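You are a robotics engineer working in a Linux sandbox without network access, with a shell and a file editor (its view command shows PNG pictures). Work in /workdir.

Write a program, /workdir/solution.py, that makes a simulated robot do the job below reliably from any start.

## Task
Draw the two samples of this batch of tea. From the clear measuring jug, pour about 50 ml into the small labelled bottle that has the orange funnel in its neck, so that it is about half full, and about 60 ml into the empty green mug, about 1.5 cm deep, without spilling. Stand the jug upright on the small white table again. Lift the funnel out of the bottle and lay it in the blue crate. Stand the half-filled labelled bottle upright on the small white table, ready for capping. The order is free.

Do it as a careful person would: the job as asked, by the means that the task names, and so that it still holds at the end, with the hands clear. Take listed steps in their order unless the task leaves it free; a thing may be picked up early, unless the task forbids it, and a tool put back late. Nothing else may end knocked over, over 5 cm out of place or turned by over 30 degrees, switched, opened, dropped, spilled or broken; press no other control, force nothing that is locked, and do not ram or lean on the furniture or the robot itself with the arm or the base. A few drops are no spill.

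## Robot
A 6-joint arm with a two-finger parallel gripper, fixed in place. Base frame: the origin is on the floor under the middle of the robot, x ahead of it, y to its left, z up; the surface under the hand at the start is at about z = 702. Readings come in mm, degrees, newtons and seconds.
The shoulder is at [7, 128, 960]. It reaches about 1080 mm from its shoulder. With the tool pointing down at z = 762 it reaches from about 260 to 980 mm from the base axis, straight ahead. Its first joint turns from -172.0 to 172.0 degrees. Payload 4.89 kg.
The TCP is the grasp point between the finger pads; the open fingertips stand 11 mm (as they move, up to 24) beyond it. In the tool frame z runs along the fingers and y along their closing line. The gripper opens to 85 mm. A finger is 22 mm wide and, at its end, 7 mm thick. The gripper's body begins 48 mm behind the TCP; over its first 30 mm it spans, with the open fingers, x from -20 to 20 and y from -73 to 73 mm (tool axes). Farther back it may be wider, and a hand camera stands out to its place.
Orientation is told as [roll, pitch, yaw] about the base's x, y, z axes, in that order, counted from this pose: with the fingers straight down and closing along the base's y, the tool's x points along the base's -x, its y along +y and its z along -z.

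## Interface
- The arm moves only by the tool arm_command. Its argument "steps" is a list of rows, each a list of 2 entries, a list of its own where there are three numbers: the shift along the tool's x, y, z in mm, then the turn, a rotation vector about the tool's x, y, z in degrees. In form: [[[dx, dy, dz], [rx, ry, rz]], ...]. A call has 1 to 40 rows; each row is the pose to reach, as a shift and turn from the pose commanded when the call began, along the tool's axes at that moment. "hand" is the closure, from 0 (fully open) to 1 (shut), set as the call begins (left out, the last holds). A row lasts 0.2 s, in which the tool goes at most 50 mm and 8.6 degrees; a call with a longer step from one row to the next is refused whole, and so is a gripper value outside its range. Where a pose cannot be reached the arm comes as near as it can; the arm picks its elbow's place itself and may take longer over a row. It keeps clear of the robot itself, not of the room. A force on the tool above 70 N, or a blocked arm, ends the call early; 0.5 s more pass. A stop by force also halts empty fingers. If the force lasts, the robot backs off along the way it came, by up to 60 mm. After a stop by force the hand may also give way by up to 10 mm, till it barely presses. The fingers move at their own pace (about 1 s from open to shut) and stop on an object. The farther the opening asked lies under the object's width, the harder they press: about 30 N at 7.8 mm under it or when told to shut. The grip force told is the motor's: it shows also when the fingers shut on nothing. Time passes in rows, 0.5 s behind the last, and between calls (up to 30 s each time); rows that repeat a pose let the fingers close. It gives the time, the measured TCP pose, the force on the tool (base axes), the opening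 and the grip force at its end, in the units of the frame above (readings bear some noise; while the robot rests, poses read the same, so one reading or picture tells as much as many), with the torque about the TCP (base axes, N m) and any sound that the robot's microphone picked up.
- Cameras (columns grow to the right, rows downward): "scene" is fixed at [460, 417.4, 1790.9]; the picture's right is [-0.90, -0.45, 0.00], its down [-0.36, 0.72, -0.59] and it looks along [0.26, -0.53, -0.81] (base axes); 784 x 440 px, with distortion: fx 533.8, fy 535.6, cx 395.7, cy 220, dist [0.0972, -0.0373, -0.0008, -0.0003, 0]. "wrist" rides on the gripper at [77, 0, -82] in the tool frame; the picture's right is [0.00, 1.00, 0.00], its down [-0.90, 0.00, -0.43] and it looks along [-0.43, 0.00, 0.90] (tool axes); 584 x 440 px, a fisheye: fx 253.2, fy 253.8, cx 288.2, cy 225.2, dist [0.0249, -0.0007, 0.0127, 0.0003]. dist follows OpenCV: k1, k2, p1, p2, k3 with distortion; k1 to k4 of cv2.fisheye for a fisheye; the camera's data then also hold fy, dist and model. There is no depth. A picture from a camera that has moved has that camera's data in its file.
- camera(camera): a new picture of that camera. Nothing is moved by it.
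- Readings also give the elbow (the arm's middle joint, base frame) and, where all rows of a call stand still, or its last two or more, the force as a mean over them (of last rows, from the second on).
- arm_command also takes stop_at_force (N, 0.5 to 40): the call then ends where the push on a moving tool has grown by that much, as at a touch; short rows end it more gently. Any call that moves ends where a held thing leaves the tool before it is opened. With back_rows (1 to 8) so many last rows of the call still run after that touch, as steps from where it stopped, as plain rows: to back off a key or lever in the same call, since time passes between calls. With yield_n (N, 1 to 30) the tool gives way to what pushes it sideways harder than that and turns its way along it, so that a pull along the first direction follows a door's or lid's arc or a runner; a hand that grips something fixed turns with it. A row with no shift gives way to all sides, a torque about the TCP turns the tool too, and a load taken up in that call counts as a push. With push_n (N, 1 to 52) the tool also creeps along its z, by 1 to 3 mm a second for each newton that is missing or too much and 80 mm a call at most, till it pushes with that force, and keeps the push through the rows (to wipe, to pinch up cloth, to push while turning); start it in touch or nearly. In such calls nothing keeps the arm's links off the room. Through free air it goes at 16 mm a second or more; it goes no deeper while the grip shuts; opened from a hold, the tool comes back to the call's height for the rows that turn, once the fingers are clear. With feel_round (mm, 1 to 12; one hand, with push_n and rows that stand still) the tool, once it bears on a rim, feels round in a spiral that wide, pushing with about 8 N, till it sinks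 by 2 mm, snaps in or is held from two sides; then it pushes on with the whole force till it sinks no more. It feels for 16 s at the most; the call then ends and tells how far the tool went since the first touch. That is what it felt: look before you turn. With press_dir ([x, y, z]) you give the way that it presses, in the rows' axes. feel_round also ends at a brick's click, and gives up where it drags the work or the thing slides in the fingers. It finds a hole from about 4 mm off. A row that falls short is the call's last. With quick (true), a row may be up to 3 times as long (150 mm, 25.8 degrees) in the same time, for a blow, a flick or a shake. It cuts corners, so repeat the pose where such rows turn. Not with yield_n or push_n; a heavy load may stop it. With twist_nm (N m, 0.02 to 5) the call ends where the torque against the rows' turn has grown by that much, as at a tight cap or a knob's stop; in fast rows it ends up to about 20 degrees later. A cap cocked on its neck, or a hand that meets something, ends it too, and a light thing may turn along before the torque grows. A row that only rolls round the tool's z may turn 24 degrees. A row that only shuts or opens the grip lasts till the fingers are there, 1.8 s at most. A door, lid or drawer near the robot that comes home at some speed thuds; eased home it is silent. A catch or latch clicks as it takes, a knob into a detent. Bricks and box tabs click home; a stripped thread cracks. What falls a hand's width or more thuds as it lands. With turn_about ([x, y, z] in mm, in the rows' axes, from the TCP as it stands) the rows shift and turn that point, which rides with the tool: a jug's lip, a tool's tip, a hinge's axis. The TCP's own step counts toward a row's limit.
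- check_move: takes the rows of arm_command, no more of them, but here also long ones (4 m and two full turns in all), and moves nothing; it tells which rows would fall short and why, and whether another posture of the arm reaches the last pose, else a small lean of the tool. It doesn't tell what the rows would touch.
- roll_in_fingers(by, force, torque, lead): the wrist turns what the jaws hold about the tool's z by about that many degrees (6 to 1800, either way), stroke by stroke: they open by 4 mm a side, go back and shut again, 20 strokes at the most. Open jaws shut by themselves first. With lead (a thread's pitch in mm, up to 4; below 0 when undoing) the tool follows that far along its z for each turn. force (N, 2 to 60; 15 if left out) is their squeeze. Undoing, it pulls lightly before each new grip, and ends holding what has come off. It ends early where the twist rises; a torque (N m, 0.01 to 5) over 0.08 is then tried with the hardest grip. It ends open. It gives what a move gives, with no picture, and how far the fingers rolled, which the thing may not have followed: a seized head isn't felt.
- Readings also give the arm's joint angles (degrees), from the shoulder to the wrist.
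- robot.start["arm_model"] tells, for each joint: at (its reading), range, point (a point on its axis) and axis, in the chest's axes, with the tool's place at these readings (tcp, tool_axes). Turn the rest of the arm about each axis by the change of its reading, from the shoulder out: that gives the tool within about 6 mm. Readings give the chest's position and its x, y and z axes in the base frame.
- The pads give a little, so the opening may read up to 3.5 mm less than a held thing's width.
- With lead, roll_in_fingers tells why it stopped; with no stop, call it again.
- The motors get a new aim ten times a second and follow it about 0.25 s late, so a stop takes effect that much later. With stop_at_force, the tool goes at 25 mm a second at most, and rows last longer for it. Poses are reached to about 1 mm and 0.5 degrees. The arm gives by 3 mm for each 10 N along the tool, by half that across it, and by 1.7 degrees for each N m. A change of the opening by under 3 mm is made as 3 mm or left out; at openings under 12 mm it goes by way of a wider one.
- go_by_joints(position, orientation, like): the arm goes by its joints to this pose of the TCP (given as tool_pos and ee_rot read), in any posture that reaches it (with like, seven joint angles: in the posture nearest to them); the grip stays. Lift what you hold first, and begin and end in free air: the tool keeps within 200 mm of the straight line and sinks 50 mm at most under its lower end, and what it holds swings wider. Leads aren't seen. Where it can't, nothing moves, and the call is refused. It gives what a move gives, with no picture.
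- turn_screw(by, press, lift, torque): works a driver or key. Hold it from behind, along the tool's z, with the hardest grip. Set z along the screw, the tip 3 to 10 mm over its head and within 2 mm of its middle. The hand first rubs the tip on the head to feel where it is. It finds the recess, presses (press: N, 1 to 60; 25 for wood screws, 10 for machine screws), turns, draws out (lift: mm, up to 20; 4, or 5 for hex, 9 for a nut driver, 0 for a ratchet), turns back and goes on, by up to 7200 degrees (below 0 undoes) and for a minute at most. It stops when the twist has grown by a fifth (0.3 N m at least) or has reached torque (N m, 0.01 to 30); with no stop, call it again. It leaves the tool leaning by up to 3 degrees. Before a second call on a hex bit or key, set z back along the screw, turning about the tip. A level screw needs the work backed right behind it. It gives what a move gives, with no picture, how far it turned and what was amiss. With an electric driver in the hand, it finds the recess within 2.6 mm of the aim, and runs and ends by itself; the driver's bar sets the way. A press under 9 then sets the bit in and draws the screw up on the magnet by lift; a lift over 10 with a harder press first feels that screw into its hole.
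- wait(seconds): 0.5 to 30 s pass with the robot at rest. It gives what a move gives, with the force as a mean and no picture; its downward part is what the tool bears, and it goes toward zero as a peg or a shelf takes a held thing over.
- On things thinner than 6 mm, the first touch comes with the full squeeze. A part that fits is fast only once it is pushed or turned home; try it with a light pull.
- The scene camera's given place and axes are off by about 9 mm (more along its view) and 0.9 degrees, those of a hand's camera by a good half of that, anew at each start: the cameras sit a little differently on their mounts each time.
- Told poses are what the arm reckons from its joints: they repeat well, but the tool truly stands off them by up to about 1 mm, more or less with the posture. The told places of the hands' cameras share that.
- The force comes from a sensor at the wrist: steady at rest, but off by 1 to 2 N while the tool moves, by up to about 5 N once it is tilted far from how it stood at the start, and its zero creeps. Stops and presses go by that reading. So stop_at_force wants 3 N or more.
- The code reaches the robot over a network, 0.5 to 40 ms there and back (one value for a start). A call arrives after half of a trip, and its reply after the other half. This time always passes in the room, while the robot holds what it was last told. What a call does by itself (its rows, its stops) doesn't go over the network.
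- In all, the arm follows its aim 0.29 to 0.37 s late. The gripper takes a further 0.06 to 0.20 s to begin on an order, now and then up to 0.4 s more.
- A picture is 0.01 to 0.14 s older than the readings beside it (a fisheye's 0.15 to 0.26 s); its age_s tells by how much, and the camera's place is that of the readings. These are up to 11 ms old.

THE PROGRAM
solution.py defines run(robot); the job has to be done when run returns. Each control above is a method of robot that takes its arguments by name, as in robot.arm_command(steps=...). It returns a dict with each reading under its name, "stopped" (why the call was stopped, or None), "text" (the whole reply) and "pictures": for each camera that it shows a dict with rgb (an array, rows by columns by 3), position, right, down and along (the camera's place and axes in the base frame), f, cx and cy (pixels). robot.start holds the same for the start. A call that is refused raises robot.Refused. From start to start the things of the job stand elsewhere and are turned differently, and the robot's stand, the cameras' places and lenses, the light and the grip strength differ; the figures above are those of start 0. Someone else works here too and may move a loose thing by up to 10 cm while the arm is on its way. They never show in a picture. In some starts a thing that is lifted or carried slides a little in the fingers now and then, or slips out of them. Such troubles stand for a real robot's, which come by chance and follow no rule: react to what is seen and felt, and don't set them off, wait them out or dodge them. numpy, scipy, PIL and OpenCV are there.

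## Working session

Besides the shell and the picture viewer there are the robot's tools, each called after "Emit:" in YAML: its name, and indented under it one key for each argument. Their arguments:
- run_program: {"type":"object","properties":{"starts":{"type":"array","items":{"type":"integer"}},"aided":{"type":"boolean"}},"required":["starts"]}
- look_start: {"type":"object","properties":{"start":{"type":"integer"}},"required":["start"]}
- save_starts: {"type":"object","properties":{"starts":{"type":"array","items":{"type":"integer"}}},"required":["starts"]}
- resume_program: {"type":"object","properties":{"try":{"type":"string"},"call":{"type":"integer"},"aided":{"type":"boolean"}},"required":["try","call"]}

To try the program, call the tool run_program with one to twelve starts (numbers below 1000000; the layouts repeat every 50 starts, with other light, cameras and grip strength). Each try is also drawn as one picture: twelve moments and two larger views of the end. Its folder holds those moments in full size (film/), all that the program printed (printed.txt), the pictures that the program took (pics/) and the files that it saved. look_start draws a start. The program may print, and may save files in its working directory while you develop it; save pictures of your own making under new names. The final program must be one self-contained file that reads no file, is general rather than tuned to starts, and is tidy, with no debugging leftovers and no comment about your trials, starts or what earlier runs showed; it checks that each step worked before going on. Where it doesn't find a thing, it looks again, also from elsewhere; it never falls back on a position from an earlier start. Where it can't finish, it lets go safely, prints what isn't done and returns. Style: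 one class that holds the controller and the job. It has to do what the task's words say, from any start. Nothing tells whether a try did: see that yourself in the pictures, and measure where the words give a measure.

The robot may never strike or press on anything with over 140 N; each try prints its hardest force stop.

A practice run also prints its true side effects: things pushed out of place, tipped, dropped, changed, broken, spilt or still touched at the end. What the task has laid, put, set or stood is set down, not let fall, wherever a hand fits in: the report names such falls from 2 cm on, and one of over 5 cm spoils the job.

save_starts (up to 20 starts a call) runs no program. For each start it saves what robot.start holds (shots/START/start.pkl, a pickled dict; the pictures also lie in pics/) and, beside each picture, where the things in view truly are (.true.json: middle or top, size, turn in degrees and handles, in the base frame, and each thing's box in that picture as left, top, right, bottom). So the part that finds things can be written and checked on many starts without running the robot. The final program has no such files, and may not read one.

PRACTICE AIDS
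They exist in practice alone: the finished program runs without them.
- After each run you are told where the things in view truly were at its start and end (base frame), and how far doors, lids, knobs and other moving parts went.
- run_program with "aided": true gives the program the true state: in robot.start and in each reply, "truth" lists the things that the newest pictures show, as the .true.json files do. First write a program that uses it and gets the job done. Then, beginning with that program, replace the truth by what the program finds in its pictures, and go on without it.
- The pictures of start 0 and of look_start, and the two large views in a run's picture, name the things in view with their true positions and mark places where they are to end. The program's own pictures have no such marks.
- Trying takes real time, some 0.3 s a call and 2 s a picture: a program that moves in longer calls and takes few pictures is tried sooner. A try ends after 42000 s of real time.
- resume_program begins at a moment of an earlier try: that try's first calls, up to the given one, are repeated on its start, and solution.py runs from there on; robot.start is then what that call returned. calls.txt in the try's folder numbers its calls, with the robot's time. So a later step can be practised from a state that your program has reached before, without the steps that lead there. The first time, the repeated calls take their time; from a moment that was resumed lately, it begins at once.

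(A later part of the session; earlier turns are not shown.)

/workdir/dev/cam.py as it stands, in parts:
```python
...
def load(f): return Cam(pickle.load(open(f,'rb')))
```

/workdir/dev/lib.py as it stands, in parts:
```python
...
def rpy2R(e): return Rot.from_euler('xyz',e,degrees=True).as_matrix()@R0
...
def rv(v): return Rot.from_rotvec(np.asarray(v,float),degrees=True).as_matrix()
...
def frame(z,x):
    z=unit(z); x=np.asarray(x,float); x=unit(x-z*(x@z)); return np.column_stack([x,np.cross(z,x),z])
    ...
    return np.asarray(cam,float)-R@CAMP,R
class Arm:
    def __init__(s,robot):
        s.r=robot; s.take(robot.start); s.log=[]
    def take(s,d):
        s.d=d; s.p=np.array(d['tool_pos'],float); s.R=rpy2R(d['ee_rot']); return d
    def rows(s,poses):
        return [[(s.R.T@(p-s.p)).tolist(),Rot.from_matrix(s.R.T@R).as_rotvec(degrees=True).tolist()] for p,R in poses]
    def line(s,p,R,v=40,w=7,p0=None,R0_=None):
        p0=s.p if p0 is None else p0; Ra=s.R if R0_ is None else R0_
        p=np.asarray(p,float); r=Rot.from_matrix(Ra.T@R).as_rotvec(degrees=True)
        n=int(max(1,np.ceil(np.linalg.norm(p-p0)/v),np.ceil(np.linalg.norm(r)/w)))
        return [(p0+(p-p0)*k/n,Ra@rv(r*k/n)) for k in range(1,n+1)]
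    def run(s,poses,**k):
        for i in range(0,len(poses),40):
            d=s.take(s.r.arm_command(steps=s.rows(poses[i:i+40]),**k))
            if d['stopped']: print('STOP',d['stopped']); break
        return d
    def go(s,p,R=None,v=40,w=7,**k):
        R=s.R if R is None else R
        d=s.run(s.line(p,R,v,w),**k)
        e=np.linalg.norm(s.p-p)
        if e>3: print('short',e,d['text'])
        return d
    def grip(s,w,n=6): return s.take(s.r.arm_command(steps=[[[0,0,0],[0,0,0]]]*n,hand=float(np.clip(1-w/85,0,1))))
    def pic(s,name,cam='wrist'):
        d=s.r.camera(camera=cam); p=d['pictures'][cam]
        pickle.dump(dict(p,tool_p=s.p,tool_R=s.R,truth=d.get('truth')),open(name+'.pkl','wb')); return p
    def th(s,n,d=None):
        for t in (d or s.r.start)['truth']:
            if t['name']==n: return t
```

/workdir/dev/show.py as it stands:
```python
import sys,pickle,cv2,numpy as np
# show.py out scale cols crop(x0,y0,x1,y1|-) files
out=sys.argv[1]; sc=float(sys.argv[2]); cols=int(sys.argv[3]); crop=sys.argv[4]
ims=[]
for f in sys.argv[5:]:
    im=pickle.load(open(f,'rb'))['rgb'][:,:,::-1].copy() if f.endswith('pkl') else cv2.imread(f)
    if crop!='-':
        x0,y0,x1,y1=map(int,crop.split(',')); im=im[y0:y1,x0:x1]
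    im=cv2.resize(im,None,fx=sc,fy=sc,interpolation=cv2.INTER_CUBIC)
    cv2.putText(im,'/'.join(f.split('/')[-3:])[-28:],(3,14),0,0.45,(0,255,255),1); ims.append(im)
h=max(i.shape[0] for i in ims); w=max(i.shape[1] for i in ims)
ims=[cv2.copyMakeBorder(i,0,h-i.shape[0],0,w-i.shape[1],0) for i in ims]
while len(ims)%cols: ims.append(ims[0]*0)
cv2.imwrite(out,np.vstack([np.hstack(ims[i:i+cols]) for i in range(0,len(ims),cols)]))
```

View /workdir/pics/a.png

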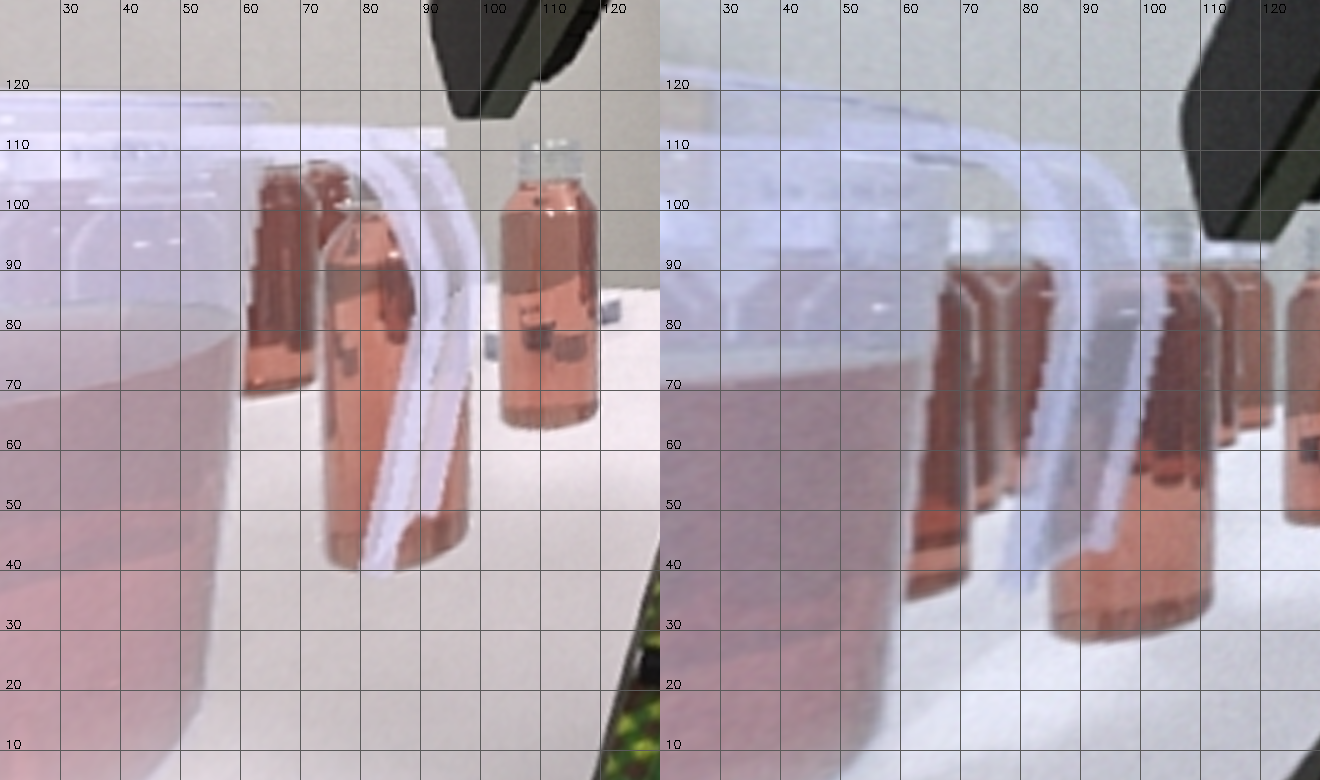

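```bash
cd /workdir; cat > dev/kin.py <<'E'
import numpy as np, pickle
from scipy.spatial.transform import Rotation as Rot
m=pickle.load(open('/workdir/shots/0/start.pkl','rb'))['arm_model']
I=[0,1,3,4,5,6]; AT=np.array(m['at'])[I]; PT=np.array(m['point'])[I]+[0,0,960]; AX=np.array(m['axis'])[I]; AX/=np.linalg.norm(AX,axis=1)[:,None]; RG=np.array(m['range'])[I]
TP=np.array(m['tcp'])+[0,0,960]; TR=np.array(m['tool_axes']).T
def fk(q):
    R=np.eye(3); t=np.zeros(3); ps=[]; ax=[]
    for i in range(6):
        ps.append(R@PT[i]+t); ax.append(R@AX[i])
        Q=Rot.from_rotvec(AX[i]*np.radians(q[i]-AT[i])).as_matrix()
        t=t+R@(PT[i]-Q@PT[i]); R=R@Q
    return R@TP+t,R@TR,np.array(ps),np.array(ax)
def ik(p,R,q=None):
    q=np.array([0,20,70,100,90,0.]) if q is None else np.array(q,float)
    for it in range(80):
        a,B,ps,ax=fk(q); e=np.r_[p-a,200*Rot.from_matrix(R@B.T).as_rotvec()]
        if np.linalg.norm(e)<.2: break
        J=np.vstack([np.cross(ax,a-ps).T,200*ax.T]); d=np.degrees(np.linalg.solve(J.T@J+100*np.eye(6),J.T@e))
        q+=d*min(1,20/np.abs(d).max()); q[2]=max(q[2],2)
    q[5]=(q[5]+180)%360-180
    return q,np.linalg.norm(e)
E
cat > dev/e3.py <<'E'
def run(robot):
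    a=Arm(robot)
    j=a.th('measuring jug'); J=np.array(j['centre']); yaw=j['yaw']
    u=np.array([np.cos(np.radians(yaw)),np.sin(np.radians(yaw)),0]); Z=np.array([0,0,1.]); C=np.array([J[0],J[1],949.])+u*18.5
    def st(tag):
        d=a.take(robot.wait(seconds=1)); p=a.pic(tag); t=a.th('measuring jug',robot.camera(camera='scene')); print(tag,d['mean force'],d['wrist_torque'],d['gripper_width'],d['gripper_force'],d['tool_pos'],d['ee_rot'],d['joint angles'][-1],t and (t['centre'],t['tilt'],t['yaw'],t['foot_top_z']))
    a.go(np.array([620,J[1],1200.]),rpy2R([0,-20,0]))
    for tag,lean,r,z,flip in (('A',60,86,100,0),('B',35,88,85,0),('C',30,88,85,1)):
        t=u*np.sin(np.radians(lean))-Z*np.cos(np.radians(lean))
        R=frame(t,-u)
        P=C-u*r+Z*z
        a.go(P-t*90-u*60,R)
        if flip:
            for k in range(2): a.go(a.p,a.R@rv([0,0,45*1.0]),w=8); 
            print(a.d['joint angles'])
            R=frame(t,u)
            a.go(a.p,R,w=8)
        a.grip(60); a.go(P-t*60,R); a.go(P,R,v=15); st(tag+'0'); a.grip(0,8); st(tag+'1')
        a.go(a.p+Z*30,v=5); st(tag+'2'); a.take(robot.wait(seconds=10)); st(tag+'3')
        a.go(a.p-Z*35,v=3,stop_at_force=6); a.grip(60); st(tag+'4'); a.go(P-t*70,R,v=15)
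E
cat dev/lib.py dev/e3.py > solution.py
```

```text
(no output)
```

Emit:
run_program:
  starts: [0]
  aided: true

```text
start 0: the program ran to its end; ended at 116 s after 79 calls; force stops 0; side effects: none; picture: runs/006_start0/film.png
truly, at the start (base frame, mm): measuring jug middle [907.0, 81.0, 1009.0], turned 10.0 degrees; labelled sample bottle middle [570.0, -100.0, 756.0], turned -90.0 degrees; tasting mug middle [439.0, 35.0, 749.0], turned 146.0 degrees; white lap table top [965.0, -100.0, 949.0], turned -90.0 degrees; small orange funnel middle [570.0, -100.0, 815.0], turned -90.0 degrees; crate top [503.0, -442.0, 714.0], turned 62.0 degrees; blue bottle cap middle [256.0, 474.0, 862.0], turned -70.0 degrees
truly, at the end (base frame, mm): measuring jug middle [901.0, 78.0, 1009.0], turned 9.0 degrees; labelled sample bottle middle [570.0, -100.0, 756.0], turned -90.0 degrees; tasting mug middle [439.0, 35.0, 749.0], turned 146.0 degrees; white lap table top [965.0, -100.0, 949.0], turned -90.0 degrees; small orange funnel middle [570.0, -100.0, 815.0], turned -90.0 degrees; crate top [503.0, -442.0, 714.0], turned 62.0 degrees; open tea bottle middle [892.0, -5.0, 1003.0], turned -20.0 degrees; open tea bottle middle [974.0, -8.0, 1003.0], turned -90.0 degrees; open tea bottle middle [890.0, -105.0, 1003.0], turned 50.0 degrees; white screw cap middle [1025.0, 25.0, 1053.0], turned -90.0 degrees; white screw cap middle [1026.0, -29.0, 1053.0], turned -43.0 degrees; small tea bottle middle [1025.0, 25.0, 1003.0], turned -90.0 degrees; small tea bottle middle [1026.0, -29.0, 1003.0], turned -43.0 degrees; white screw cap middle [1034.0, -76.0, 1053.0], turned 4.0 degrees; white lap table middle [955.0, -101.0, 932.0], turned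 -90.0 degrees; small tea bottle middle [1034.0, -76.0, 1003.0], turned 4.0 degrees
.0], 2, 10.0, [973.0, 1099.0])
STOP stopped in row 12: the force on the tool changed by as much as was asked; the commanded pose now lies on the row's line, as far along as the tool got
short 7.2034713853808485 clock: 68.7
tool_pos: [837.5, 68.6, 1036.0]
ee_rot: [-0.4, -35.8, 9.9]
ft_force: [-0.8, 0.9, -3.1]
wrist_torque: [-0.01, 0.01, -0.14]
gripper_width: 22.8
gripper_force: 29.6
joint angles: [-8.0, 26.2, 0.0, 88.8, 149.6, 80.0, -14.7]
elbow: [247.0, -18.9, 1340.9]
joints allow a turn about the tool's z of: [190.0, -160.0]
chest position: [0.1, -0.1, 960.0]
chest axes: [[1.0, 0.0, -0.0001], [0.0, 1.0, 0.0], [0.0001, 0.0, 1.0]]
stopped in row 12: the force on the tool changed by as much as was asked; the commanded pose now lies on the row's line, as far along as the tool got
B4 [-0.68, -0.01, -1.18] [0.05, -0.11, -0.08] 60.1 0.2 [838.1, 68.3, 1036.4] [-0.7, -35.0, 10.1] -14.9 ([900.0, 78.0, 1009.0], 0, 10.0, [949.0, 1069.0])
[-10.7, 10.2, 0.0, 95.2, 133.7, 80.1, 72.0]
C0 [-0.75, -0.2, -0.58] [0.08, -0.05, -0.04] 60.1 0.1 [837.9, 69.2, 1034.2] [0.0, 30.2, -170.3] 165.0 ([900.0, 78.0, 1009.0], 0, 10.0, [949.0, 1069.0])
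C1 [-1.58, -0.92, -0.52] [-0.01, -0.06, -0.15] 22.8 29.9 [838.3, 69.1, 1034.1] [0.0, 30.1, -170.4] 165.1 ([900.0, 78.0, 1009.0], 0, 9.0, [949.0, 1069.0])
C2 [-0.55, -0.14, -5.51] [0.0, 0.18, -0.07] 22.8 30.1 [838.7, 69.7, 1063.8] [0.2, 30.1, -170.2] 165.0 ([900.0, 79.0, 1039.0], 0, 9.0, [978.0, 1099.0])
C3 [-0.44, -0.04, -5.5] [0.03, 0.24, -0.06] 22.8 29.5 [838.7, 69.7, 1063.8] [0.2, 30.1, -170.2] 165.0 ([900.0, 79.0, 1038.0], 1, 9.0, [977.0, 1099.0])
STOP stopped in row 12: the force on the tool changed by as much as was asked; the commanded pose now lies on the row's line, as far along as the tool got
short 5.2697248505022 clock: 110.6
tool_pos: [839.0, 68.9, 1034.0]
ee_rot: [0.0, 30.7, -170.2]
ft_force: [-1.1, -0.2, -2.7]
wrist_torque: [0.03, 0.03, -0.05]
gripper_width: 22.8
gripper_force: 29.8
joint angles: [-7.6, 27.1, 0.0, 84.6, 141.2, 81.3, 165.0]
elbow: [252.9, -19.0, 1338.0]
joints allow a turn about the tool's z of: [10.0, -340.0]
chest position: [0.1, -0.1, 960.0]
chest axes: [[1.0, 0.0, -0.0001], [0.0, 1.0, 0.0], [0.0001, 0.0, 1.0]]
stopped in row 12: the force on the tool changed by as much as was asked; the commanded pose now lies on the row's line, as far along as the tool got
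C4 [-0.47, -0.25, -0.71] [0.06, -0.04, -0.04] 60.1 0.1 [839.0, 68.9, 1034.1] [0.2, 30.2, -170.1] 164.9 ([901.0, 78.0, 1009.0], 0, 9.0, [949.0, 1069.0])
```

```bash
cd /workdir; D=runs/006_start0; grep -E '^[ABC][0-4] ' $D/printed.txt;  python3 dev/show.py pics/a.png 0.9 3 - $D/A0.pkl $D/B0.pkl $D/C0.pkl $D/A2.pkl $D/B2.pkl $D/C2.pkl
```

```text
A0 [-1.85, -0.04, -1.36] [0.05, -0.21, -0.14] 60.3 0.1 [840.4, 69.6, 1049.1] [-0.2, -59.9, 10.4] -10.7 ([907.0, 81.0, 1009.0], 0, 10.0, [949.0, 1069.0])
A1 [-1.96, -0.19, -1.4] [0.12, -0.23, -0.13] 22.4 29.4 [840.4, 69.5, 1049.1] [-0.2, -59.9, 10.4] -10.7 ([907.0, 81.0, 1009.0], 0, 10.0, [949.0, 1069.0])
A2 [-1.17, 0.01, -6.28] [0.01, 0.08, -0.15] 22.4 29.8 [840.5, 69.1, 1078.5] [0.0, -60.0, 10.3] -10.6 ([905.0, 80.0, 1034.0], 3, 10.0, [970.0, 1099.0])
A3 [-1.33, 0.1, -6.46] [-0.01, 0.07, -0.18] 22.4 29.6 [840.5, 69.1, 1078.5] [0.0, -60.0, 10.3] -10.6 ([903.0, 80.0, 1032.0], 5, 10.0, [965.0, 1099.0])
A4 [-1.27, 0.13, -1.94] [0.09, -0.18, -0.1] 60.3 0.1 [840.1, 69.1, 1058.4] [0.1, -60.0, 10.2] -10.6 ([901.0, 79.0, 1009.0], 0, 10.0, [949.0, 1069.0])
B0 [-0.79, -0.15, -0.68] [0.05, -0.11, -0.07] 60.3 0.1 [837.4, 68.3, 1034.4] [-0.3, -35.0, 10.0] -14.9 ([901.0, 79.0, 1009.0], 0, 10.0, [949.0, 1069.0])
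B1 [-0.99, -0.67, -0.69] [0.12, -0.12, -0.06] 22.8 29.8 [837.4, 68.2, 1034.4] [-0.3, -35.0, 9.9] -14.8 ([901.0, 79.0, 1009.0], 0, 10.0, [949.0, 1069.0])
B2 [-0.78, 0.01, -5.69] [0.01, 0.2, -0.09] 22.8 29.8 [837.7, 68.7, 1063.7] [-0.6, -34.8, 10.1] -14.9 ([901.0, 79.0, 1037.0], 1, 10.0, [975.0, 1099.0])
B3 [-0.65, 0.03, -5.73] [-0.02, 0.19, -0.11] 22.8 30.0 [837.7, 68.7, 1063.8] [-0.6, -34.8, 10.1] -14.9 ([901.0, 79.0, 1036.0], 2, 10.0, [973.0, 1099.0])
B4 [-0.68, -0.01, -1.18] [0.05, -0.11, -0.08] 60.1 0.2 [838.1, 68.3, 1036.4] [-0.7, -35.0, 10.1] -14.9 ([900.0, 78.0, 1009.0], 0, 10.0, [949.0, 1069.0])
C0 [-0.75, -0.2, -0.58] [0.08, -0.05, -0.04] 60.1 0.1 [837.9, 69.2, 1034.2] [0.0, 30.2, -170.3] 165.0 ([900.0, 78.0, 1009.0], 0, 10.0, [949.0, 1069.0])
C1 [-1.58, -0.92, -0.52] [-0.01, -0.06, -0.15] 22.8 29.9 [838.3, 69.1, 1034.1] [0.0, 30.1, -170.4] 165.1 ([900.0, 78.0, 1009.0], 0, 9.0, [949.0, 1069.0])
C2 [-0.55, -0.14, -5.51] [0.0, 0.18, -0.07] 22.8 30.1 [838.7, 69.7, 1063.8] [0.2, 30.1, -170.2] 165.0 ([900.0, 79.0, 1039.0], 0, 9.0, [978.0, 1099.0])
C3 [-0.44, -0.04, -5.5] [0.03, 0.24, -0.06] 22.8 29.5 [838.7, 69.7, 1063.8] [0.2, 30.1, -170.2] 165.0 ([900.0, 79.0, 1038.0], 1, 9.0, [977.0, 1099.0])
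C4 [-0.47, -0.25, -0.71] [0.06, -0.04, -0.04] 60.1 0.1 [839.0, 68.9, 1034.1] [0.2, 30.2, -170.1] 164.9 ([901.0, 78.0, 1009.0], 0, 9.0, [949.0, 1069.0])
```

View /workdir/pics/a.png

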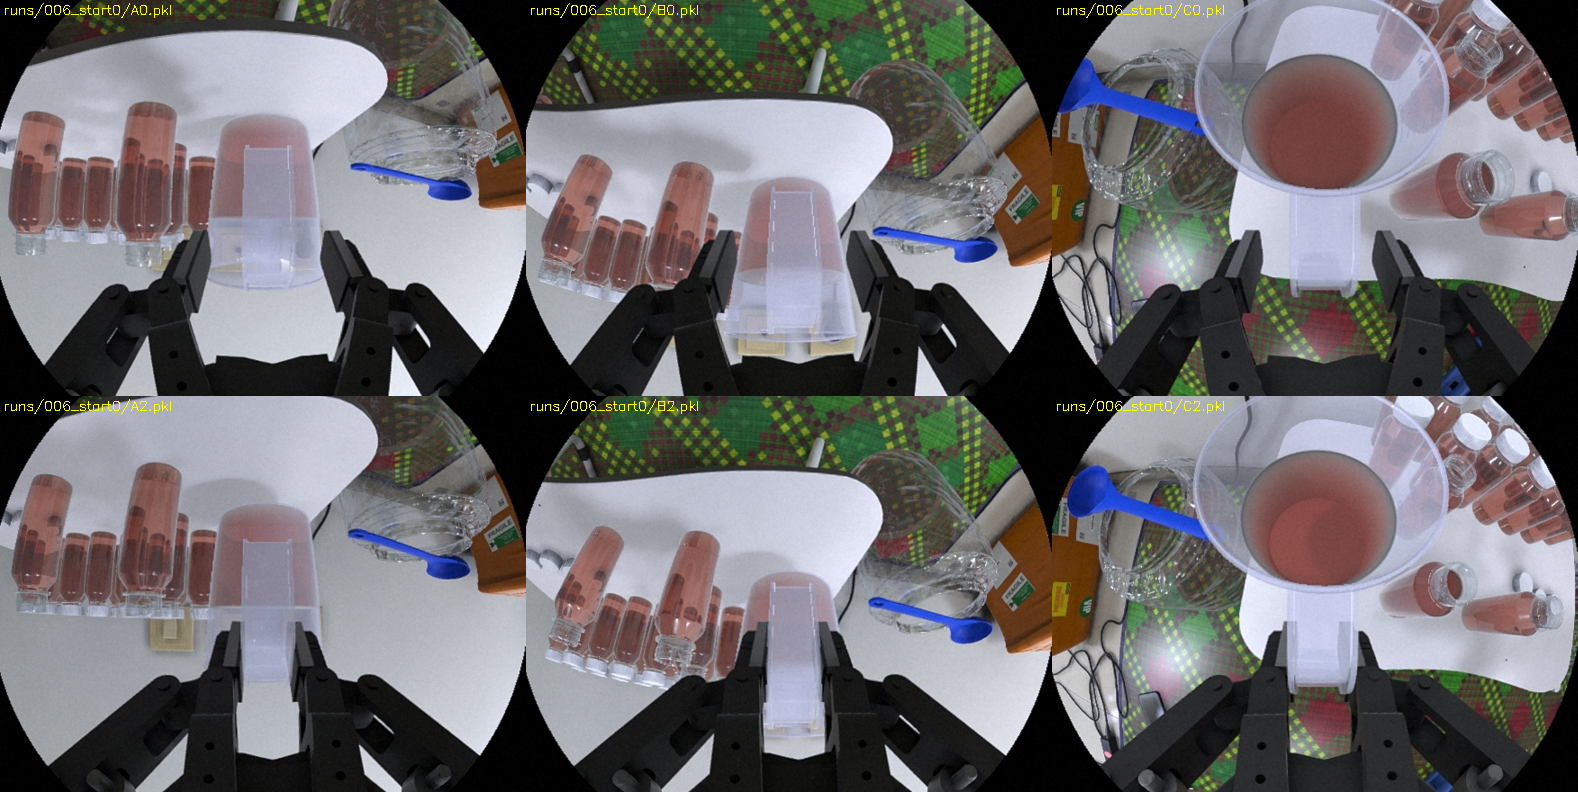

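```bash
cd /workdir; python3 - <<'E'
import re
s=open('dev/lib.py').read()
s=s[:s.index('class Arm')]+'''class Arm:
    def __init__(s,robot):
        s.r=robot; s.take(robot.start); s.sync()
    def take(s,d):
        s.d=d; s.mp=np.array(d['tool_pos'],float); s.mR=rpy2R(d['ee_rot']); return d
    def sync(s): s.p,s.R=s.mp.copy(),s.mR.copy()
    def rows(s,poses):
        return [[(s.R.T@(p-s.p)).tolist(),Rot.from_matrix(s.R.T@R).as_rotvec(degrees=True).tolist()] for p,R in poses]
    def line(s,p,R,v=40,w=7):
        p0=s.p; Ra=s.R
        p=np.asarray(p,float); r=Rot.from_matrix(Ra.T@R).as_rotvec(degrees=True)
        n=int(max(1,np.ceil(np.linalg.norm(p-p0)/v),np.ceil(np.linalg.norm(r)/w)))
        return [(p0+(p-p0)*k/n,Ra@rv(r*k/n)) for k in range(1,n+1)]
    def run(s,poses,**k):
        for i in range(0,len(poses),40):
            part=poses[i:i+40]
            d=s.take(s.r.arm_command(steps=s.rows(part),**k)); s.p,s.R=part[-1]
            if d['stopped'] or np.linalg.norm(s.p-s.mp)>4: print('STOP',(d['stopped'] or d['text'].split('elbow')[1])[:150]); s.sync(); break
        return d
    def go(s,p,R=None,v=40,w=7,**k):
        return s.run(s.line(p,s.R if R is None else R,v,w),**k)
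    def grip(s,w,n=6): return s.take(s.r.arm_command(steps=[[[0,0,0],[0,0,0]]]*n,hand=float(np.clip(1-w/85,0,1))))
    def pic(s,name,cam='wrist'):
        d=s.r.camera(camera=cam); p=d['pictures'][cam]; s.truth=d.get('truth')
        pickle.dump(dict(p,tool_p=s.mp,tool_R=s.mR,truth=d.get('truth'),clock=s.d['clock']),open(name+'.pkl','wb')); return p
    def th(s,n,d=None):
        for t in (d or s.r.start)['truth']:
            if t['name']==n: return t
'''
open('dev/lib.py','w').write(s)
E
cat > dev/vol.py <<'E'
import numpy as np
def V(th,lip=55.,r0=37.,k=0.078,head=0):
    z=np.arange(2.25,120,.5); r=r0+k*z; t=np.radians(th)
    # liquid where z cos - x sin < lip height
    x=(z*np.cos(t)-(120*np.cos(t)-lip*np.sin(t))-head)/np.sin(t); c=np.clip(x/r,-1,1)
    return (r*r*(np.arccos(c)-c*np.sqrt(1-c*c))).sum()*.5/1000
if __name__=='__main__':
    for th in range(30,70,3): print(th,round(V(th)),round(V(th,head=2)))
    z=np.arange(2.25,120,.5); print([(h,round((np.pi*(37+.078*z[z<h])**2).sum()/2000)) for h in (50,60,70,73,75,80,90)])
E
python3 dev/vol.py
cat > dev/e4.py <<'E'
def run(robot):
    a=Arm(robot)
    j=a.th('measuring jug'); J=np.array(j['centre']); yaw=j['yaw']; F=np.array(a.th('small orange funnel')['centre']); M=np.array(a.th('tasting mug')['centre'])
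    u=np.array([np.cos(np.radians(yaw)),np.sin(np.radians(yaw)),0]); Z=np.array([0,0,1.]); C=np.array([J[0],J[1],949.])+u*18.5
    def st(tag,t=1):
        d=a.take(robot.wait(seconds=t)); p=a.pic(tag); t=a.th('measuring jug',{'truth':a.truth}); print(tag,d['clock'],d['mean force'],d['ee_rot'],t and (t['centre'],t['tilt'],t['foot_top_z']),[l for l in d['text'].split('\n') if 'sound' in l or 'hear' in l])
    a.go(np.array([620,J[1],1200.]),rpy2R([0,-20,0]))
    lean=28
    t=u*np.sin(np.radians(lean))-Z*np.cos(np.radians(lean)); R=frame(t,-u); P=C-u*89+Z*88
    a.go(P-t*90-u*60,R); a.go(a.p,a.R@rv([0,0,90.]),w=8); R=frame(t,u); a.go(a.p,R,w=8)
    a.grip(60); a.go(P-t*60,R); a.go(P,R,v=15); a.grip(0,8); st('g')
    JR=np.column_stack([u,np.cross(Z,u),Z]); lip=C+u*56+Z*120
    gp=JR.T@(P-lip); gR=JR.T@R
    def pose(L,yaw,th):
        Q=rv([0,0,yaw])@rv([0,th,0]); return np.asarray(L,float)+Q@gp,Q@gR
    a.go(*pose(lip+Z*30,yaw,0),v=8); st('l')
    a.go(*pose(lip+Z*30-u*180,yaw,0),v=20)
    py=30; e=np.array([np.cos(np.radians(py)),np.sin(np.radians(py)),0])
    L=np.array([F[0],F[1],853+30])-e*10
    a.go(*pose(L+Z*130,py,0),v=20,w=3); st('up0')
    a.go(*pose(L+Z*30,py,28),v=15,w=3); st('t28')
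    a.go(*pose(L,py,35),v=8,w=2); st('t35')
    for th in range(37,49): a.go(*pose(L,py,th),w=.5); st('t%d'%th,1.5)
    a.pic('sc','scene')
    a.go(*pose(L,py,38),w=2); st('b38')
    a.go(*pose(L+Z*30,py,28),v=15,w=3); st('b28')
    a.go(*pose(L+Z*130,py,0),v=20,w=3); st('up1'); a.pic('sc2','scene')
E
cat dev/lib.py dev/e4.py > solution.py
```

```text
30 449 463
33 426 441
36 402 417
39 377 392
42 349 365
45 320 336
48 289 305
51 254 271
54 216 234
57 179 196
60 144 160
63 111 126
66 82 95
69 56 67
[(50, 230), (60, 283), (70, 339), (73, 356), (75, 368), (80, 397), (90, 457)]
```

Emit:
run_program:
  starts: [0]
  aided: true

```text
start 0: the program ran to its end; ended at 86 s after 70 calls; force stops 0; side effects: jug tipped; spilled 357 ml or g; jug is still touched; something was spilt; picture: runs/007_start0/film.png
truly, at the start (base frame, mm): measuring jug middle [907.0, 81.0, 1009.0], turned 10.0 degrees; labelled sample bottle middle [570.0, -100.0, 756.0], turned -90.0 degrees; tasting mug middle [439.0, 35.0, 749.0], turned 146.0 degrees; white lap table top [965.0, -100.0, 949.0], turned -90.0 degrees; small orange funnel middle [570.0, -100.0, 815.0], turned -90.0 degrees; crate top [503.0, -442.0, 714.0], turned 62.0 degrees; blue bottle cap middle [256.0, 474.0, 862.0], turned -70.0 degrees
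truly, at the end (base frame, mm): measuring jug middle [463.0, -162.0, 899.0], turned 30.0 degrees; labelled sample bottle middle [571.0, -99.0, 756.0], turned -89.0 degrees; tasting mug middle [439.0, 35.0, 749.0], turned 146.0 degrees; white lap table top [965.0, -100.0, 949.0], turned -90.0 degrees; small orange funnel middle [571.0, -99.0, 815.0], turned -90.0 degrees; crate top [503.0, -442.0, 714.0], turned 62.0 degrees; bottle crate middle [503.0, -442.0, 745.0], turned 62.0 degrees
g 19.3 [0.27, -1.12, 0.08] [0.2, 28.0, -170.1] ([907.0, 81.0, 1009.0], 0, [949.0, 1069.0]) []
l 22.3 [-0.8, -0.07, -2.4] [0.0, 28.1, -170.0] ([902.0, 80.0, 1021.0], 16, [942.0, 1099.0]) []
up0 30.2 [0.1, 0.39, -3.27] [0.0, 28.0, -149.9] ([463.0, -162.0, 898.0], 59, [803.0, 993.0]) []
t28 34.3 [-0.43, 0.16, -0.02] [0.0, 0.2, -149.9] ([428.0, -182.0, 865.0], 86, [787.0, 943.0]) []
t35 37.2 [-0.31, 0.05, 0.17] [0.0, -6.9, -149.9] ([423.0, -184.0, 854.0], 94, [775.0, 932.0]) []
t37 40.9 [-0.67, 0.09, -0.32] [-0.1, -8.9, -149.9] ([423.0, -184.0, 859.0], 95, [779.0, 939.0]) []
t38 44.1 [-0.8, 0.06, -0.17] [-0.2, -9.9, -149.9] ([423.0, -185.0, 862.0], 97, [781.0, 943.0]) []
t39 47.1 [-0.55, 0.1, -0.51] [-0.2, -11.0, -149.9] ([422.0, -185.0, 865.0], 98, [782.0, 947.0]) []
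t40 50.3 [-0.42, 0.45, -0.43] [0.2, -11.9, -150.0] ([422.0, -185.0, 868.0], 99, [785.0, 950.0]) []
t41 53.3 [-0.69, 0.11, -0.26] [0.2, -13.0, -149.9] ([422.0, -185.0, 871.0], 100, [787.0, 954.0]) []
t42 56.5 [-0.62, 0.4, -0.47] [0.1, -13.8, -150.0] ([422.0, -185.0, 874.0], 100, [789.0, 958.0]) []
t43 59.8 [-0.4, 0.54, -0.13] [0.1, -14.9, -149.9] ([421.0, -186.0, 876.0], 102, [791.0, 961.0]) []
t44 62.8 [-0.45, 0.43, -0.24] [0.0, -16.0, -149.9] ([421.0, -186.0, 879.0], 103, [793.0, 965.0]) []
t45 66.0 [-0.58, 0.51, 0.06] [0.0, -16.9, -149.9] ([421.0, -186.0, 882.0], 103, [795.0, 969.0]) []
t46 69.0 [-0.74, 0.31, -0.31] [-0.1, -17.9, -149.9] ([422.0, -186.0, 885.0], 105, [797.0, 972.0]) []
t47 72.1 [-0.76, 0.41, -0.25] [-0.1, -19.0, -149.9] ([421.0, -186.0, 888.0], 106, [799.0, 976.0]) []
t48 75.3 [-0.71, 0.52, 0.06] [-0.2, -19.9, -149.8] ([421.0, -186.0, 890.0], 106, [802.0, 979.0]) []
b38 78.7 [-0.05, 0.33, 0.34] [0.3, -10.2, -149.9] ([422.0, -185.0, 862.0], 97, [781.0, 943.0]) []
b28 81.6 [0.0, 0.17, -0.7] [-0.1, -0.2, -149.8] ([427.0, -182.0, 865.0], 87, [787.0, 943.0]) []
up1 85.7 [-0.72, -0.3, -1.72] [0.2, 27.9, -150.0] ([463.0, -162.0, 899.0], 59, [804.0, 993.0]) []
```

```bash
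cd /workdir; cat > dev/e5.py <<'E'
def run(robot):
    a=Arm(robot); Z=np.array([0,0,1.]); first=True
    def st(t):
        d=a.take(robot.wait(seconds=t)); t=a.th('measuring jug',d); return (t['foot_top_z'][0]-949,t['tilt'],d['gripper_force'])
    for lean,r,z in [(28,89,88),(30,81.5,85),(40,66.5,100),(30,64,97),(50,68,102),(10,88,80),(10,70,110),(45,80,100),(20,84,95),(28,89,88)]:
        j=a.th('measuring jug',a.d); J=np.array(j['centre']); yaw=j['yaw']
        u=np.array([np.cos(np.radians(yaw)),np.sin(np.radians(yaw)),0]); C=np.array([J[0],J[1],949.])+u*18.5
        t=u*np.sin(np.radians(lean))-Z*np.cos(np.radians(lean)); R=frame(t,-u); P=C-u*r+Z*z
        if first:
            a.go(np.array([620,J[1],1200.]),rpy2R([0,-20,0])); a.go(P-t*90-u*60,R); a.go(a.p,a.R@rv([0,0,90.]),w=8); a.go(a.p,frame(t,u),w=8); first=False
        R=frame(t,u); a.grip(45); a.go(P-t*45,R); a.go(P,R,v=15); d=a.grip(0,8); w=d['gripper_width']
        a.go(a.p+Z*14,v=4); o=[st(.5),st(10)]; a.pic('p%d_%d_%d'%(lean,r,z)); a.grip(w-1.5,3); o+=[st(.5),st(5)]
        print('RES',lean,r,z,w,o,J)
        a.go(a.p-Z*15,v=3,stop_at_force=5); a.grip(45); a.go(P-t*45,R,v=15); a.take(robot.wait(seconds=.5))
E
cat dev/lib.py dev/e5.py > solution.py
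```

```text
(no output)
```

Emit:
run_program:
  starts: [0]
  aided: true

```text
start 0: the program ran to its end; ended at 349 s after 154 calls; force stops 0; side effects: none; picture: runs/008_start0/film.png
truly, at the start (base frame, mm): measuring jug middle [907.0, 81.0, 1009.0], turned 10.0 degrees; labelled sample bottle middle [570.0, -100.0, 756.0], turned -90.0 degrees; tasting mug middle [439.0, 35.0, 749.0], turned 146.0 degrees; white lap table top [965.0, -100.0, 949.0], turned -90.0 degrees; small orange funnel middle [570.0, -100.0, 815.0], turned -90.0 degrees; crate top [503.0, -442.0, 714.0], turned 62.0 degrees; blue bottle cap middle [256.0, 474.0, 862.0], turned -70.0 degrees
truly, at the end (base frame, mm): measuring jug middle [898.0, 81.0, 1009.0], turned 1.0 degrees; labelled sample bottle middle [570.0, -100.0, 756.0], turned -90.0 degrees; tasting mug middle [439.0, 35.0, 749.0], turned 146.0 degrees; white lap table top [965.0, -100.0, 949.0], turned -90.0 degrees; small orange funnel middle [570.0, -100.0, 815.0], turned -90.0 degrees; open tea bottle middle [892.0, -5.0, 1003.0], turned -20.0 degrees; open tea bottle middle [974.0, -8.0, 1003.0], turned -90.0 degrees; open tea bottle middle [890.0, -105.0, 1003.0], turned 50.0 degrees; white screw cap middle [1025.0, 25.0, 1053.0], turned -90.0 degrees; small tea bottle middle [1025.0, 25.0, 1003.0], turned -90.0 degrees; white screw cap middle [1026.0, -28.0, 1053.0], turned -43.0 degrees; small tea bottle middle [1026.0, -28.0, 1003.0], turned -43.0 degrees; white lap table middle [956.0, -101.0, 932.0], turned -90.0 degrees; white screw cap middle [1034.0, -76.0, 1053.0], turned 4.0 degrees; white screw cap middle [1084.0, 22.0, 1053.0], turned -121.0 degrees; small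 tea bottle middle [1034.0, -76.0, 1003.0], turned 4.0 degrees
RES 28 89 88 22.8 [(-3.0, 7, 29.9), (-3.0, 7, 29.5), (-3.0, 7, 7.0), (-3.0, 7, 6.5)] [ 907.   81. 1009.]
STOP stopped in row 5: the force on the tool changed by as much as was asked; the commanded pose now lies on the row's line, as far along as the tool got
RES 30 81.5 85 22.8 [(13.0, 0, 30.3), (12.0, 1, 29.9), (-3.0, 7, 4.4), (-3.0, 7, 4.2)] [ 906.   80. 1009.]
RES 40 66.5 100 22.4 [(14.0, 0, 29.8), (14.0, 0, 30.0), (-4.0, 9, 3.9), (-4.0, 9, 3.4)] [ 906.   80. 1009.]
STOP stopped in row 5: the force on the tool changed by as much as was asked; the commanded pose now lies on the row's line, as far along as the tool got
RES 30 64 97 22.4 [(13.0, 0, 29.1), (14.0, 0, 30.4), (-3.0, 7, 3.3), (-3.0, 7, 3.3)] [ 912.   81. 1009.]
STOP stopped in row 3: the force on the tool changed by as much as was asked; the commanded pose now lies on the row's line, as far along as the tool got
RES 50 68 102 22.4 [(13.0, 0, 30.2), (13.0, 0, 29.6), (-4.0, 9, 3.0), (-4.0, 9, 3.5)] [ 907.   84. 1009.]
STOP stopped in row 5: the force on the tool changed by as much as was asked; the commanded pose now lies on the row's line, as far along as the tool got
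RES 10 88 80 23.2 [(-3.0, 7, 29.7), (-3.0, 7, 30.0), (-3.0, 7, 3.2), (-3.0, 7, 4.0)] [ 913.   83. 1009.]
RES 10 70 110 22.4 [(13.0, 0, 29.2), (12.0, 1, 29.6), (-3.0, 8, 6.9), (-3.0, 8, 7.0)] [ 912.   82. 1009.]
STOP stopped in row 3: the force on the tool changed by as much as was asked; the commanded pose now lies on the row's line, as far along as the tool got
STOP : [218.0, -6.2, 1355.0]
out of reach, approached as far as the arm can: row 5 (row 5: joint 6 at its end (1 is at the shoulder); short by 5.0 mm and 3
STOP : [225.9, -7.1, 1351.0]
out of reach, approached as far as the arm can: row 2 (row 2: joint 6 at its end (1 is at the shoulder); short by 15.0 mm and 
RES 45 80 100 23.2 [(4.0, 4, 30.0), (-4.0, 8, 29.6), (-4.0, 9, 3.7), (-4.0, 9, 2.9)] [ 901.   84. 1009.]
STOP : [220.9, -6.0, 1353.2]
out of reach, approached as far as the arm can: row 1 (row 1: joint 6 at its end (1 is at the shoulder); short by 6.0 mm and 3
RES 20 84 95 22.8 [(-3.0, 7, 29.7), (-3.0, 7, 29.7), (-3.0, 7, 6.7), (-3.0, 7, 6.5)] [ 899.   82. 1009.]
RES 28 89 88 22.8 [(-3.0, 7, 29.6), (-3.0, 7, 29.9), (-3.0, 8, 6.5), (-3.0, 8, 6.5)] [ 898.   82. 1009.]
```

```bash
cd /workdir; cat > dev/e5.py <<'E'
def run(robot):
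    a=Arm(robot); Z=np.array([0,0,1.]); first=True
    def st(t):
        d=a.take(robot.wait(seconds=t)); t=a.th('measuring jug',d); return (int(t['foot_top_z'][0]-949),int(d['gripper_force']))
    tests=[(40,66.5,100,1),(30,64,97,1),(40,66,100,0),(40,66,104,0),(40,66,96,0),(40,70,100,0),(30,63,97,0),(30,63,101,0),(30,63,93,0),(30,67,97,0),(50,68,102,0),(50,68,106,0),(20,59,97,0),(20,63,101,0)]
    for lean,r,z,probe in tests:
        j=a.th('measuring jug',a.d); J=np.array(j['centre']); yaw=j['yaw']
        u=np.array([np.cos(np.radians(yaw)),np.sin(np.radians(yaw)),0]); C=np.array([J[0],J[1],949.])+u*18.5
        t=u*np.sin(np.radians(lean))-Z*np.cos(np.radians(lean)); R=frame(t,-u); P=C-u*r+Z*z
        if first:
            a.go(np.array([620,J[1],1200.]),rpy2R([0,-20,0])); a.go(P-t*90-u*60,R); a.go(a.p,a.R@rv([0,0,90.]),w=8); a.go(a.p,frame(t,u),w=8); first=False
        R=frame(t,u); a.grip(45); a.go(P-t*45,R)
        if probe:
            a.go(P-u*6,R,v=15); a.grip(28); o=[]
            for k in range(-4,9,2):
                d=a.go(P+u*k); j=a.th('measuring jug',d); o.append((r-k,j['centre'][0],j['tilt'],d['ft_force'][0]))
            print('PROBE',lean,z,o); a.go(P-t*45); a.take(robot.wait(seconds=1)); continue
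        a.go(P,R,v=15); d=a.grip(0,8); w=d['gripper_width']
        a.go(a.p+Z*10,v=4); o=[st(.5),st(10)]; a.pic('p%d_%d_%d'%(lean,r,z))
        for k in (5.5,4.2,3.2):
            a.grip(0,2); a.grip(w-k,2); o+=[st(4)]
            if o[-1][0]<2: break
        print('RES',lean,r,z,w,o,J[:2],yaw)
        a.grip(0,2); a.go(P+Z*.5,v=3); a.grip(45); a.go(P-t*45,R,v=15); a.take(robot.wait(seconds=.5))
E
cat dev/lib.py dev/e5.py > solution.py
```

```text
(no output)
```

Emit:
run_program:
  starts: [3]
  aided: true

```text
start 3: the program ran to its end; ended at 622 s after 294 calls; force stops 0; side effects: none; picture: runs/009_start3/film.png
truly, at the start (base frame, mm): measuring jug middle [907.0, 81.0, 1009.0], turned 10.0 degrees; labelled sample bottle middle [570.0, -100.0, 756.0], turned -90.0 degrees; tasting mug middle [534.0, 55.0, 749.0], turned -72.0 degrees; white lap table top [965.0, -100.0, 949.0], turned -90.0 degrees; small orange funnel middle [570.0, -100.0, 815.0], turned -90.0 degrees; crate top [304.0, -443.0, 714.0], turned 102.0 degrees
truly, at the end (base frame, mm): measuring jug middle [952.0, 93.0, 1009.0], turned 10.0 degrees; labelled sample bottle middle [570.0, -100.0, 756.0], turned -90.0 degrees; tasting mug middle [534.0, 55.0, 749.0], turned -72.0 degrees; white lap table top [965.0, -100.0, 949.0], turned -90.0 degrees; small orange funnel middle [570.0, -100.0, 815.0], turned -90.0 degrees; crate top [304.0, -443.0, 714.0], turned 102.0 degrees; open tea bottle middle [892.0, -5.0, 1003.0], turned -20.0 degrees; white screw cap middle [1025.0, 25.0, 1053.0], turned -90.0 degrees; open tea bottle middle [974.0, -8.0, 1003.0], turned -90.0 degrees; small tea bottle middle [1025.0, 25.0, 1003.0], turned -90.0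 degrees; white screw cap middle [1026.0, -28.0, 1053.0], turned -43.0 degrees; small tea bottle middle [1026.0, -28.0, 1003.0], turned -43.0 degrees; white screw cap middle [1084.0, 22.0, 1053.0], turned -121.0 degrees; open tea bottle middle [890.0, -105.0, 1003.0], turned 50.0 degrees; white screw cap middle [1034.0, -76.0, 1053.0], turned 4.0 degrees; white screw cap middle [1085.0, -21.0, 1053.0], turned -74.0 degrees
PROBE 40 100 [(70.5, 907.0, 0, -0.2), (68.5, 907.0, 0, -1.0), (66.5, 909.0, 0, -1.7), (64.5, 911.0, 0, -1.6), (62.5, 913.0, 0, -1.6), (60.5, 915.0, 0, -1.3), (58.5, 917.0, 0, -1.1)]
PROBE 30 97 [(68, 917.0, 0, -0.2), (66, 917.0, 0, -0.7), (64, 919.0, 0, -1.8), (62, 920.0, 0, -1.2), (60, 922.0, 0, -1.7), (58, 924.0, 0, -1.1), (56, 926.0, 0, -1.9)]
RES 40 66 100 22.4 [(9, 31), (9, 32), (9, 19), (8, 16), (8, 12)] [926.  84.] 10.0
RES 40 66 104 22.4 [(8, 31), (8, 31), (8, 19), (7, 15), (6, 13)] [929.  85.] 10.0
RES 40 66 96 22.4 [(8, 31), (8, 31), (8, 18), (8, 16), (8, 12)] [933.  85.] 10.0
RES 40 70 100 22.4 [(9, 31), (9, 31), (7, 19), (7, 16), (6, 12)] [936.  86.] 10.0
RES 30 63 97 22.4 [(8, 31), (8, 31), (8, 19), (8, 16), (8, 12)] [935.  86.] 10.0
RES 30 63 101 22.4 [(8, 31), (8, 31), (8, 19), (8, 14), (8, 12)] [939.  86.] 11.0
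RES 30 63 93 22.4 [(9, 31), (9, 31), (9, 18), (8, 15), (8, 12)] [942.  86.] 12.0
RES 30 67 97 24.8 [(11, 28), (11, 27), (9, 14), (8, 9), (8, 6)] [945.  87.] 12.0
RES 50 68 102 22.4 [(9, 32), (9, 31), (8, 19), (8, 16), (8, 12)] [944.  90.] 11.0
RES 50 68 106 22.4 [(8, 31), (7, 32), (5, 19), (5, 16), (4, 13)] [947.  91.] 11.0
RES 20 59 97 22.4 [(9, 31), (9, 31), (9, 18), (8, 15), (9, 12)] [948.  91.] 11.0
RES 20 63 101 22.4 [(8, 31), (9, 31), (8, 19), (8, 16), (9, 12)] [952.  92.] 11.0
```

```bash
cd /workdir; sed -i 's/lean=28/lean=35/; s/P=C-u\*89+Z\*88/P=C-u*65+Z*97/; s/a.grip(60); a.go(P-t\*60,R); a.go(P,R,v=15); a.grip(0,8)/a.grip(45); a.go(P-t*60,R); a.go(P-u*8,R,v=15); a.grip(28,3); a.go(P,R,v=3); C=C+u*2; a.grip(0,8)/' dev/e4.py; cat dev/lib.py dev/e4.py > solution.py; grep -n "P-u\*8" dev/e4.py | cut -c1-100
```

```text
11:    a.grip(45); a.go(P-t*60,R); a.go(P-u*8,R,v=15); a.grip(28,3); a.go(P,R,v=3); C=C+u*2; a.grip(
```

Emit:
run_program:
  starts: [0]
  aided: true

```text
start 0: the program ran to its end; ended at 88 s after 72 calls; force stops 0; side effects: spilled 16 ml or g; jug is still touched; something was spilt; picture: runs/010_start0/film.png
truly, at the start (base frame, mm): measuring jug middle [907.0, 81.0, 1009.0], turned 10.0 degrees; labelled sample bottle middle [570.0, -100.0, 756.0], turned -90.0 degrees; tasting mug middle [439.0, 35.0, 749.0], turned 146.0 degrees; white lap table top [965.0, -100.0, 949.0], turned -90.0 degrees; small orange funnel middle [570.0, -100.0, 815.0], turned -90.0 degrees; crate top [503.0, -442.0, 714.0], turned 62.0 degrees; blue bottle cap middle [256.0, 474.0, 862.0], turned -70.0 degrees
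truly, at the end (base frame, mm): measuring jug middle [498.0, -142.0, 953.0], turned 30.0 degrees; labelled sample bottle middle [570.0, -100.0, 756.0], turned -90.0 degrees; tasting mug middle [439.0, 35.0, 749.0], turned 146.0 degrees; white lap table top [965.0, -100.0, 949.0], turned -90.0 degrees; small orange funnel middle [570.0, -100.0, 815.0], turned -90.0 degrees; crate top [503.0, -442.0, 714.0], turned 62.0 degrees; bottle crate middle [503.0, -442.0, 745.0], turned 62.0 degrees; open tea bottle middle [890.0, -105.0, 1003.0], turned 50.0 degrees
g 21.9 [-2.19, -0.69, -1.26] [0.1, 34.9, -170.1] ([910.0, 81.0, 1009.0], 0, [949.0, 1069.0]) []
l 24.8 [-0.47, 0.01, -5.68] [0.1, 35.0, -170.1] ([910.0, 81.0, 1039.0], 0, [979.0, 1099.0]) []
up0 32.8 [-0.29, 0.3, -5.15] [0.0, 35.2, -150.0] ([498.0, -142.0, 953.0], 0, [893.0, 1014.0]) []
t28 37.0 [-0.2, -0.01, -3.89] [0.0, 7.1, -150.1] ([481.0, -151.0, 894.0], 28, [806.0, 982.0]) []
t35 39.9 [-0.49, -0.1, -3.68] [-0.1, 0.2, -150.1] ([480.0, -152.0, 876.0], 35, [784.0, 968.0]) []
t37 43.5 [-0.38, 0.08, -3.98] [-0.2, -1.7, -150.1] ([479.0, -152.0, 879.0], 37, [786.0, 972.0]) []
t38 46.7 [-0.63, -0.07, -4.21] [-0.2, -3.1, -150.1] ([479.0, -153.0, 880.0], 38, [787.0, 974.0]) []
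t39 49.8 [-0.24, 0.19, -4.38] [-0.2, -3.8, -150.1] ([479.0, -152.0, 882.0], 39, [789.0, 976.0]) []
t40 53.0 [-0.41, 0.13, -4.45] [-0.2, -5.1, -150.1] ([479.0, -152.0, 884.0], 40, [790.0, 978.0]) []
t41 56.0 [-0.31, 0.26, -4.18] [0.2, -5.8, -150.2] ([480.0, -153.0, 886.0], 41, [791.0, 980.0]) []
t42 59.2 [-0.46, 0.14, -4.11] [0.2, -7.1, -150.1] ([479.0, -153.0, 888.0], 42, [793.0, 982.0]) []
t43 62.2 [-0.63, 0.38, -3.93] [0.1, -7.7, -150.1] ([480.0, -153.0, 889.0], 43, [794.0, 984.0]) []
t44 65.3 [-0.49, 0.5, -3.95] [0.0, -8.9, -150.1] ([480.0, -153.0, 890.0], 44, [795.0, 985.0]) []
t45 68.5 [-0.38, 0.23, -3.85] [0.0, -10.1, -150.1] ([480.0, -152.0, 892.0], 45, [797.0, 987.0]) []
t46 71.5 [-0.42, 0.0, -3.71] [-0.1, -10.7, -150.1] ([480.0, -152.0, 894.0], 46, [799.0, 989.0]) []
t47 74.5 [-0.41, 0.24, -3.42] [-0.1, -11.8, -150.1] ([480.0, -152.0, 896.0], 47, [800.0, 992.0]) []
t48 77.7 [-0.52, 0.19, -3.43] [-0.2, -12.8, -150.1] ([480.0, -152.0, 897.0], 48, [801.0, 993.0]) []
b38 81.1 [-0.2, 0.38, -3.0] [0.1, -3.0, -150.0] ([479.0, -152.0, 881.0], 38, [787.0, 974.0]) []
b28 84.0 [0.08, 0.25, -3.95] [0.2, 7.0, -149.9] ([481.0, -152.0, 895.0], 28, [807.0, 983.0]) []
up1 88.1 [-0.59, -0.47, -5.1] [0.0, 34.9, -150.0] ([498.0, -142.0, 953.0], 0, [893.0, 1014.0]) []
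```

```bash
cd /workdir; D=runs/010_start0; python3 dev/show.py pics/a.png 0.68 4 - $D/{l,up0,t28,t35,t39,t41,t43,t45,t48,b38,b28,up1}.pkl; python3 dev/show.py pics/b.png 2 2 330,150,650,420 $D/sc.pkl $D/sc2.pkl
```

```text
(no output)
```

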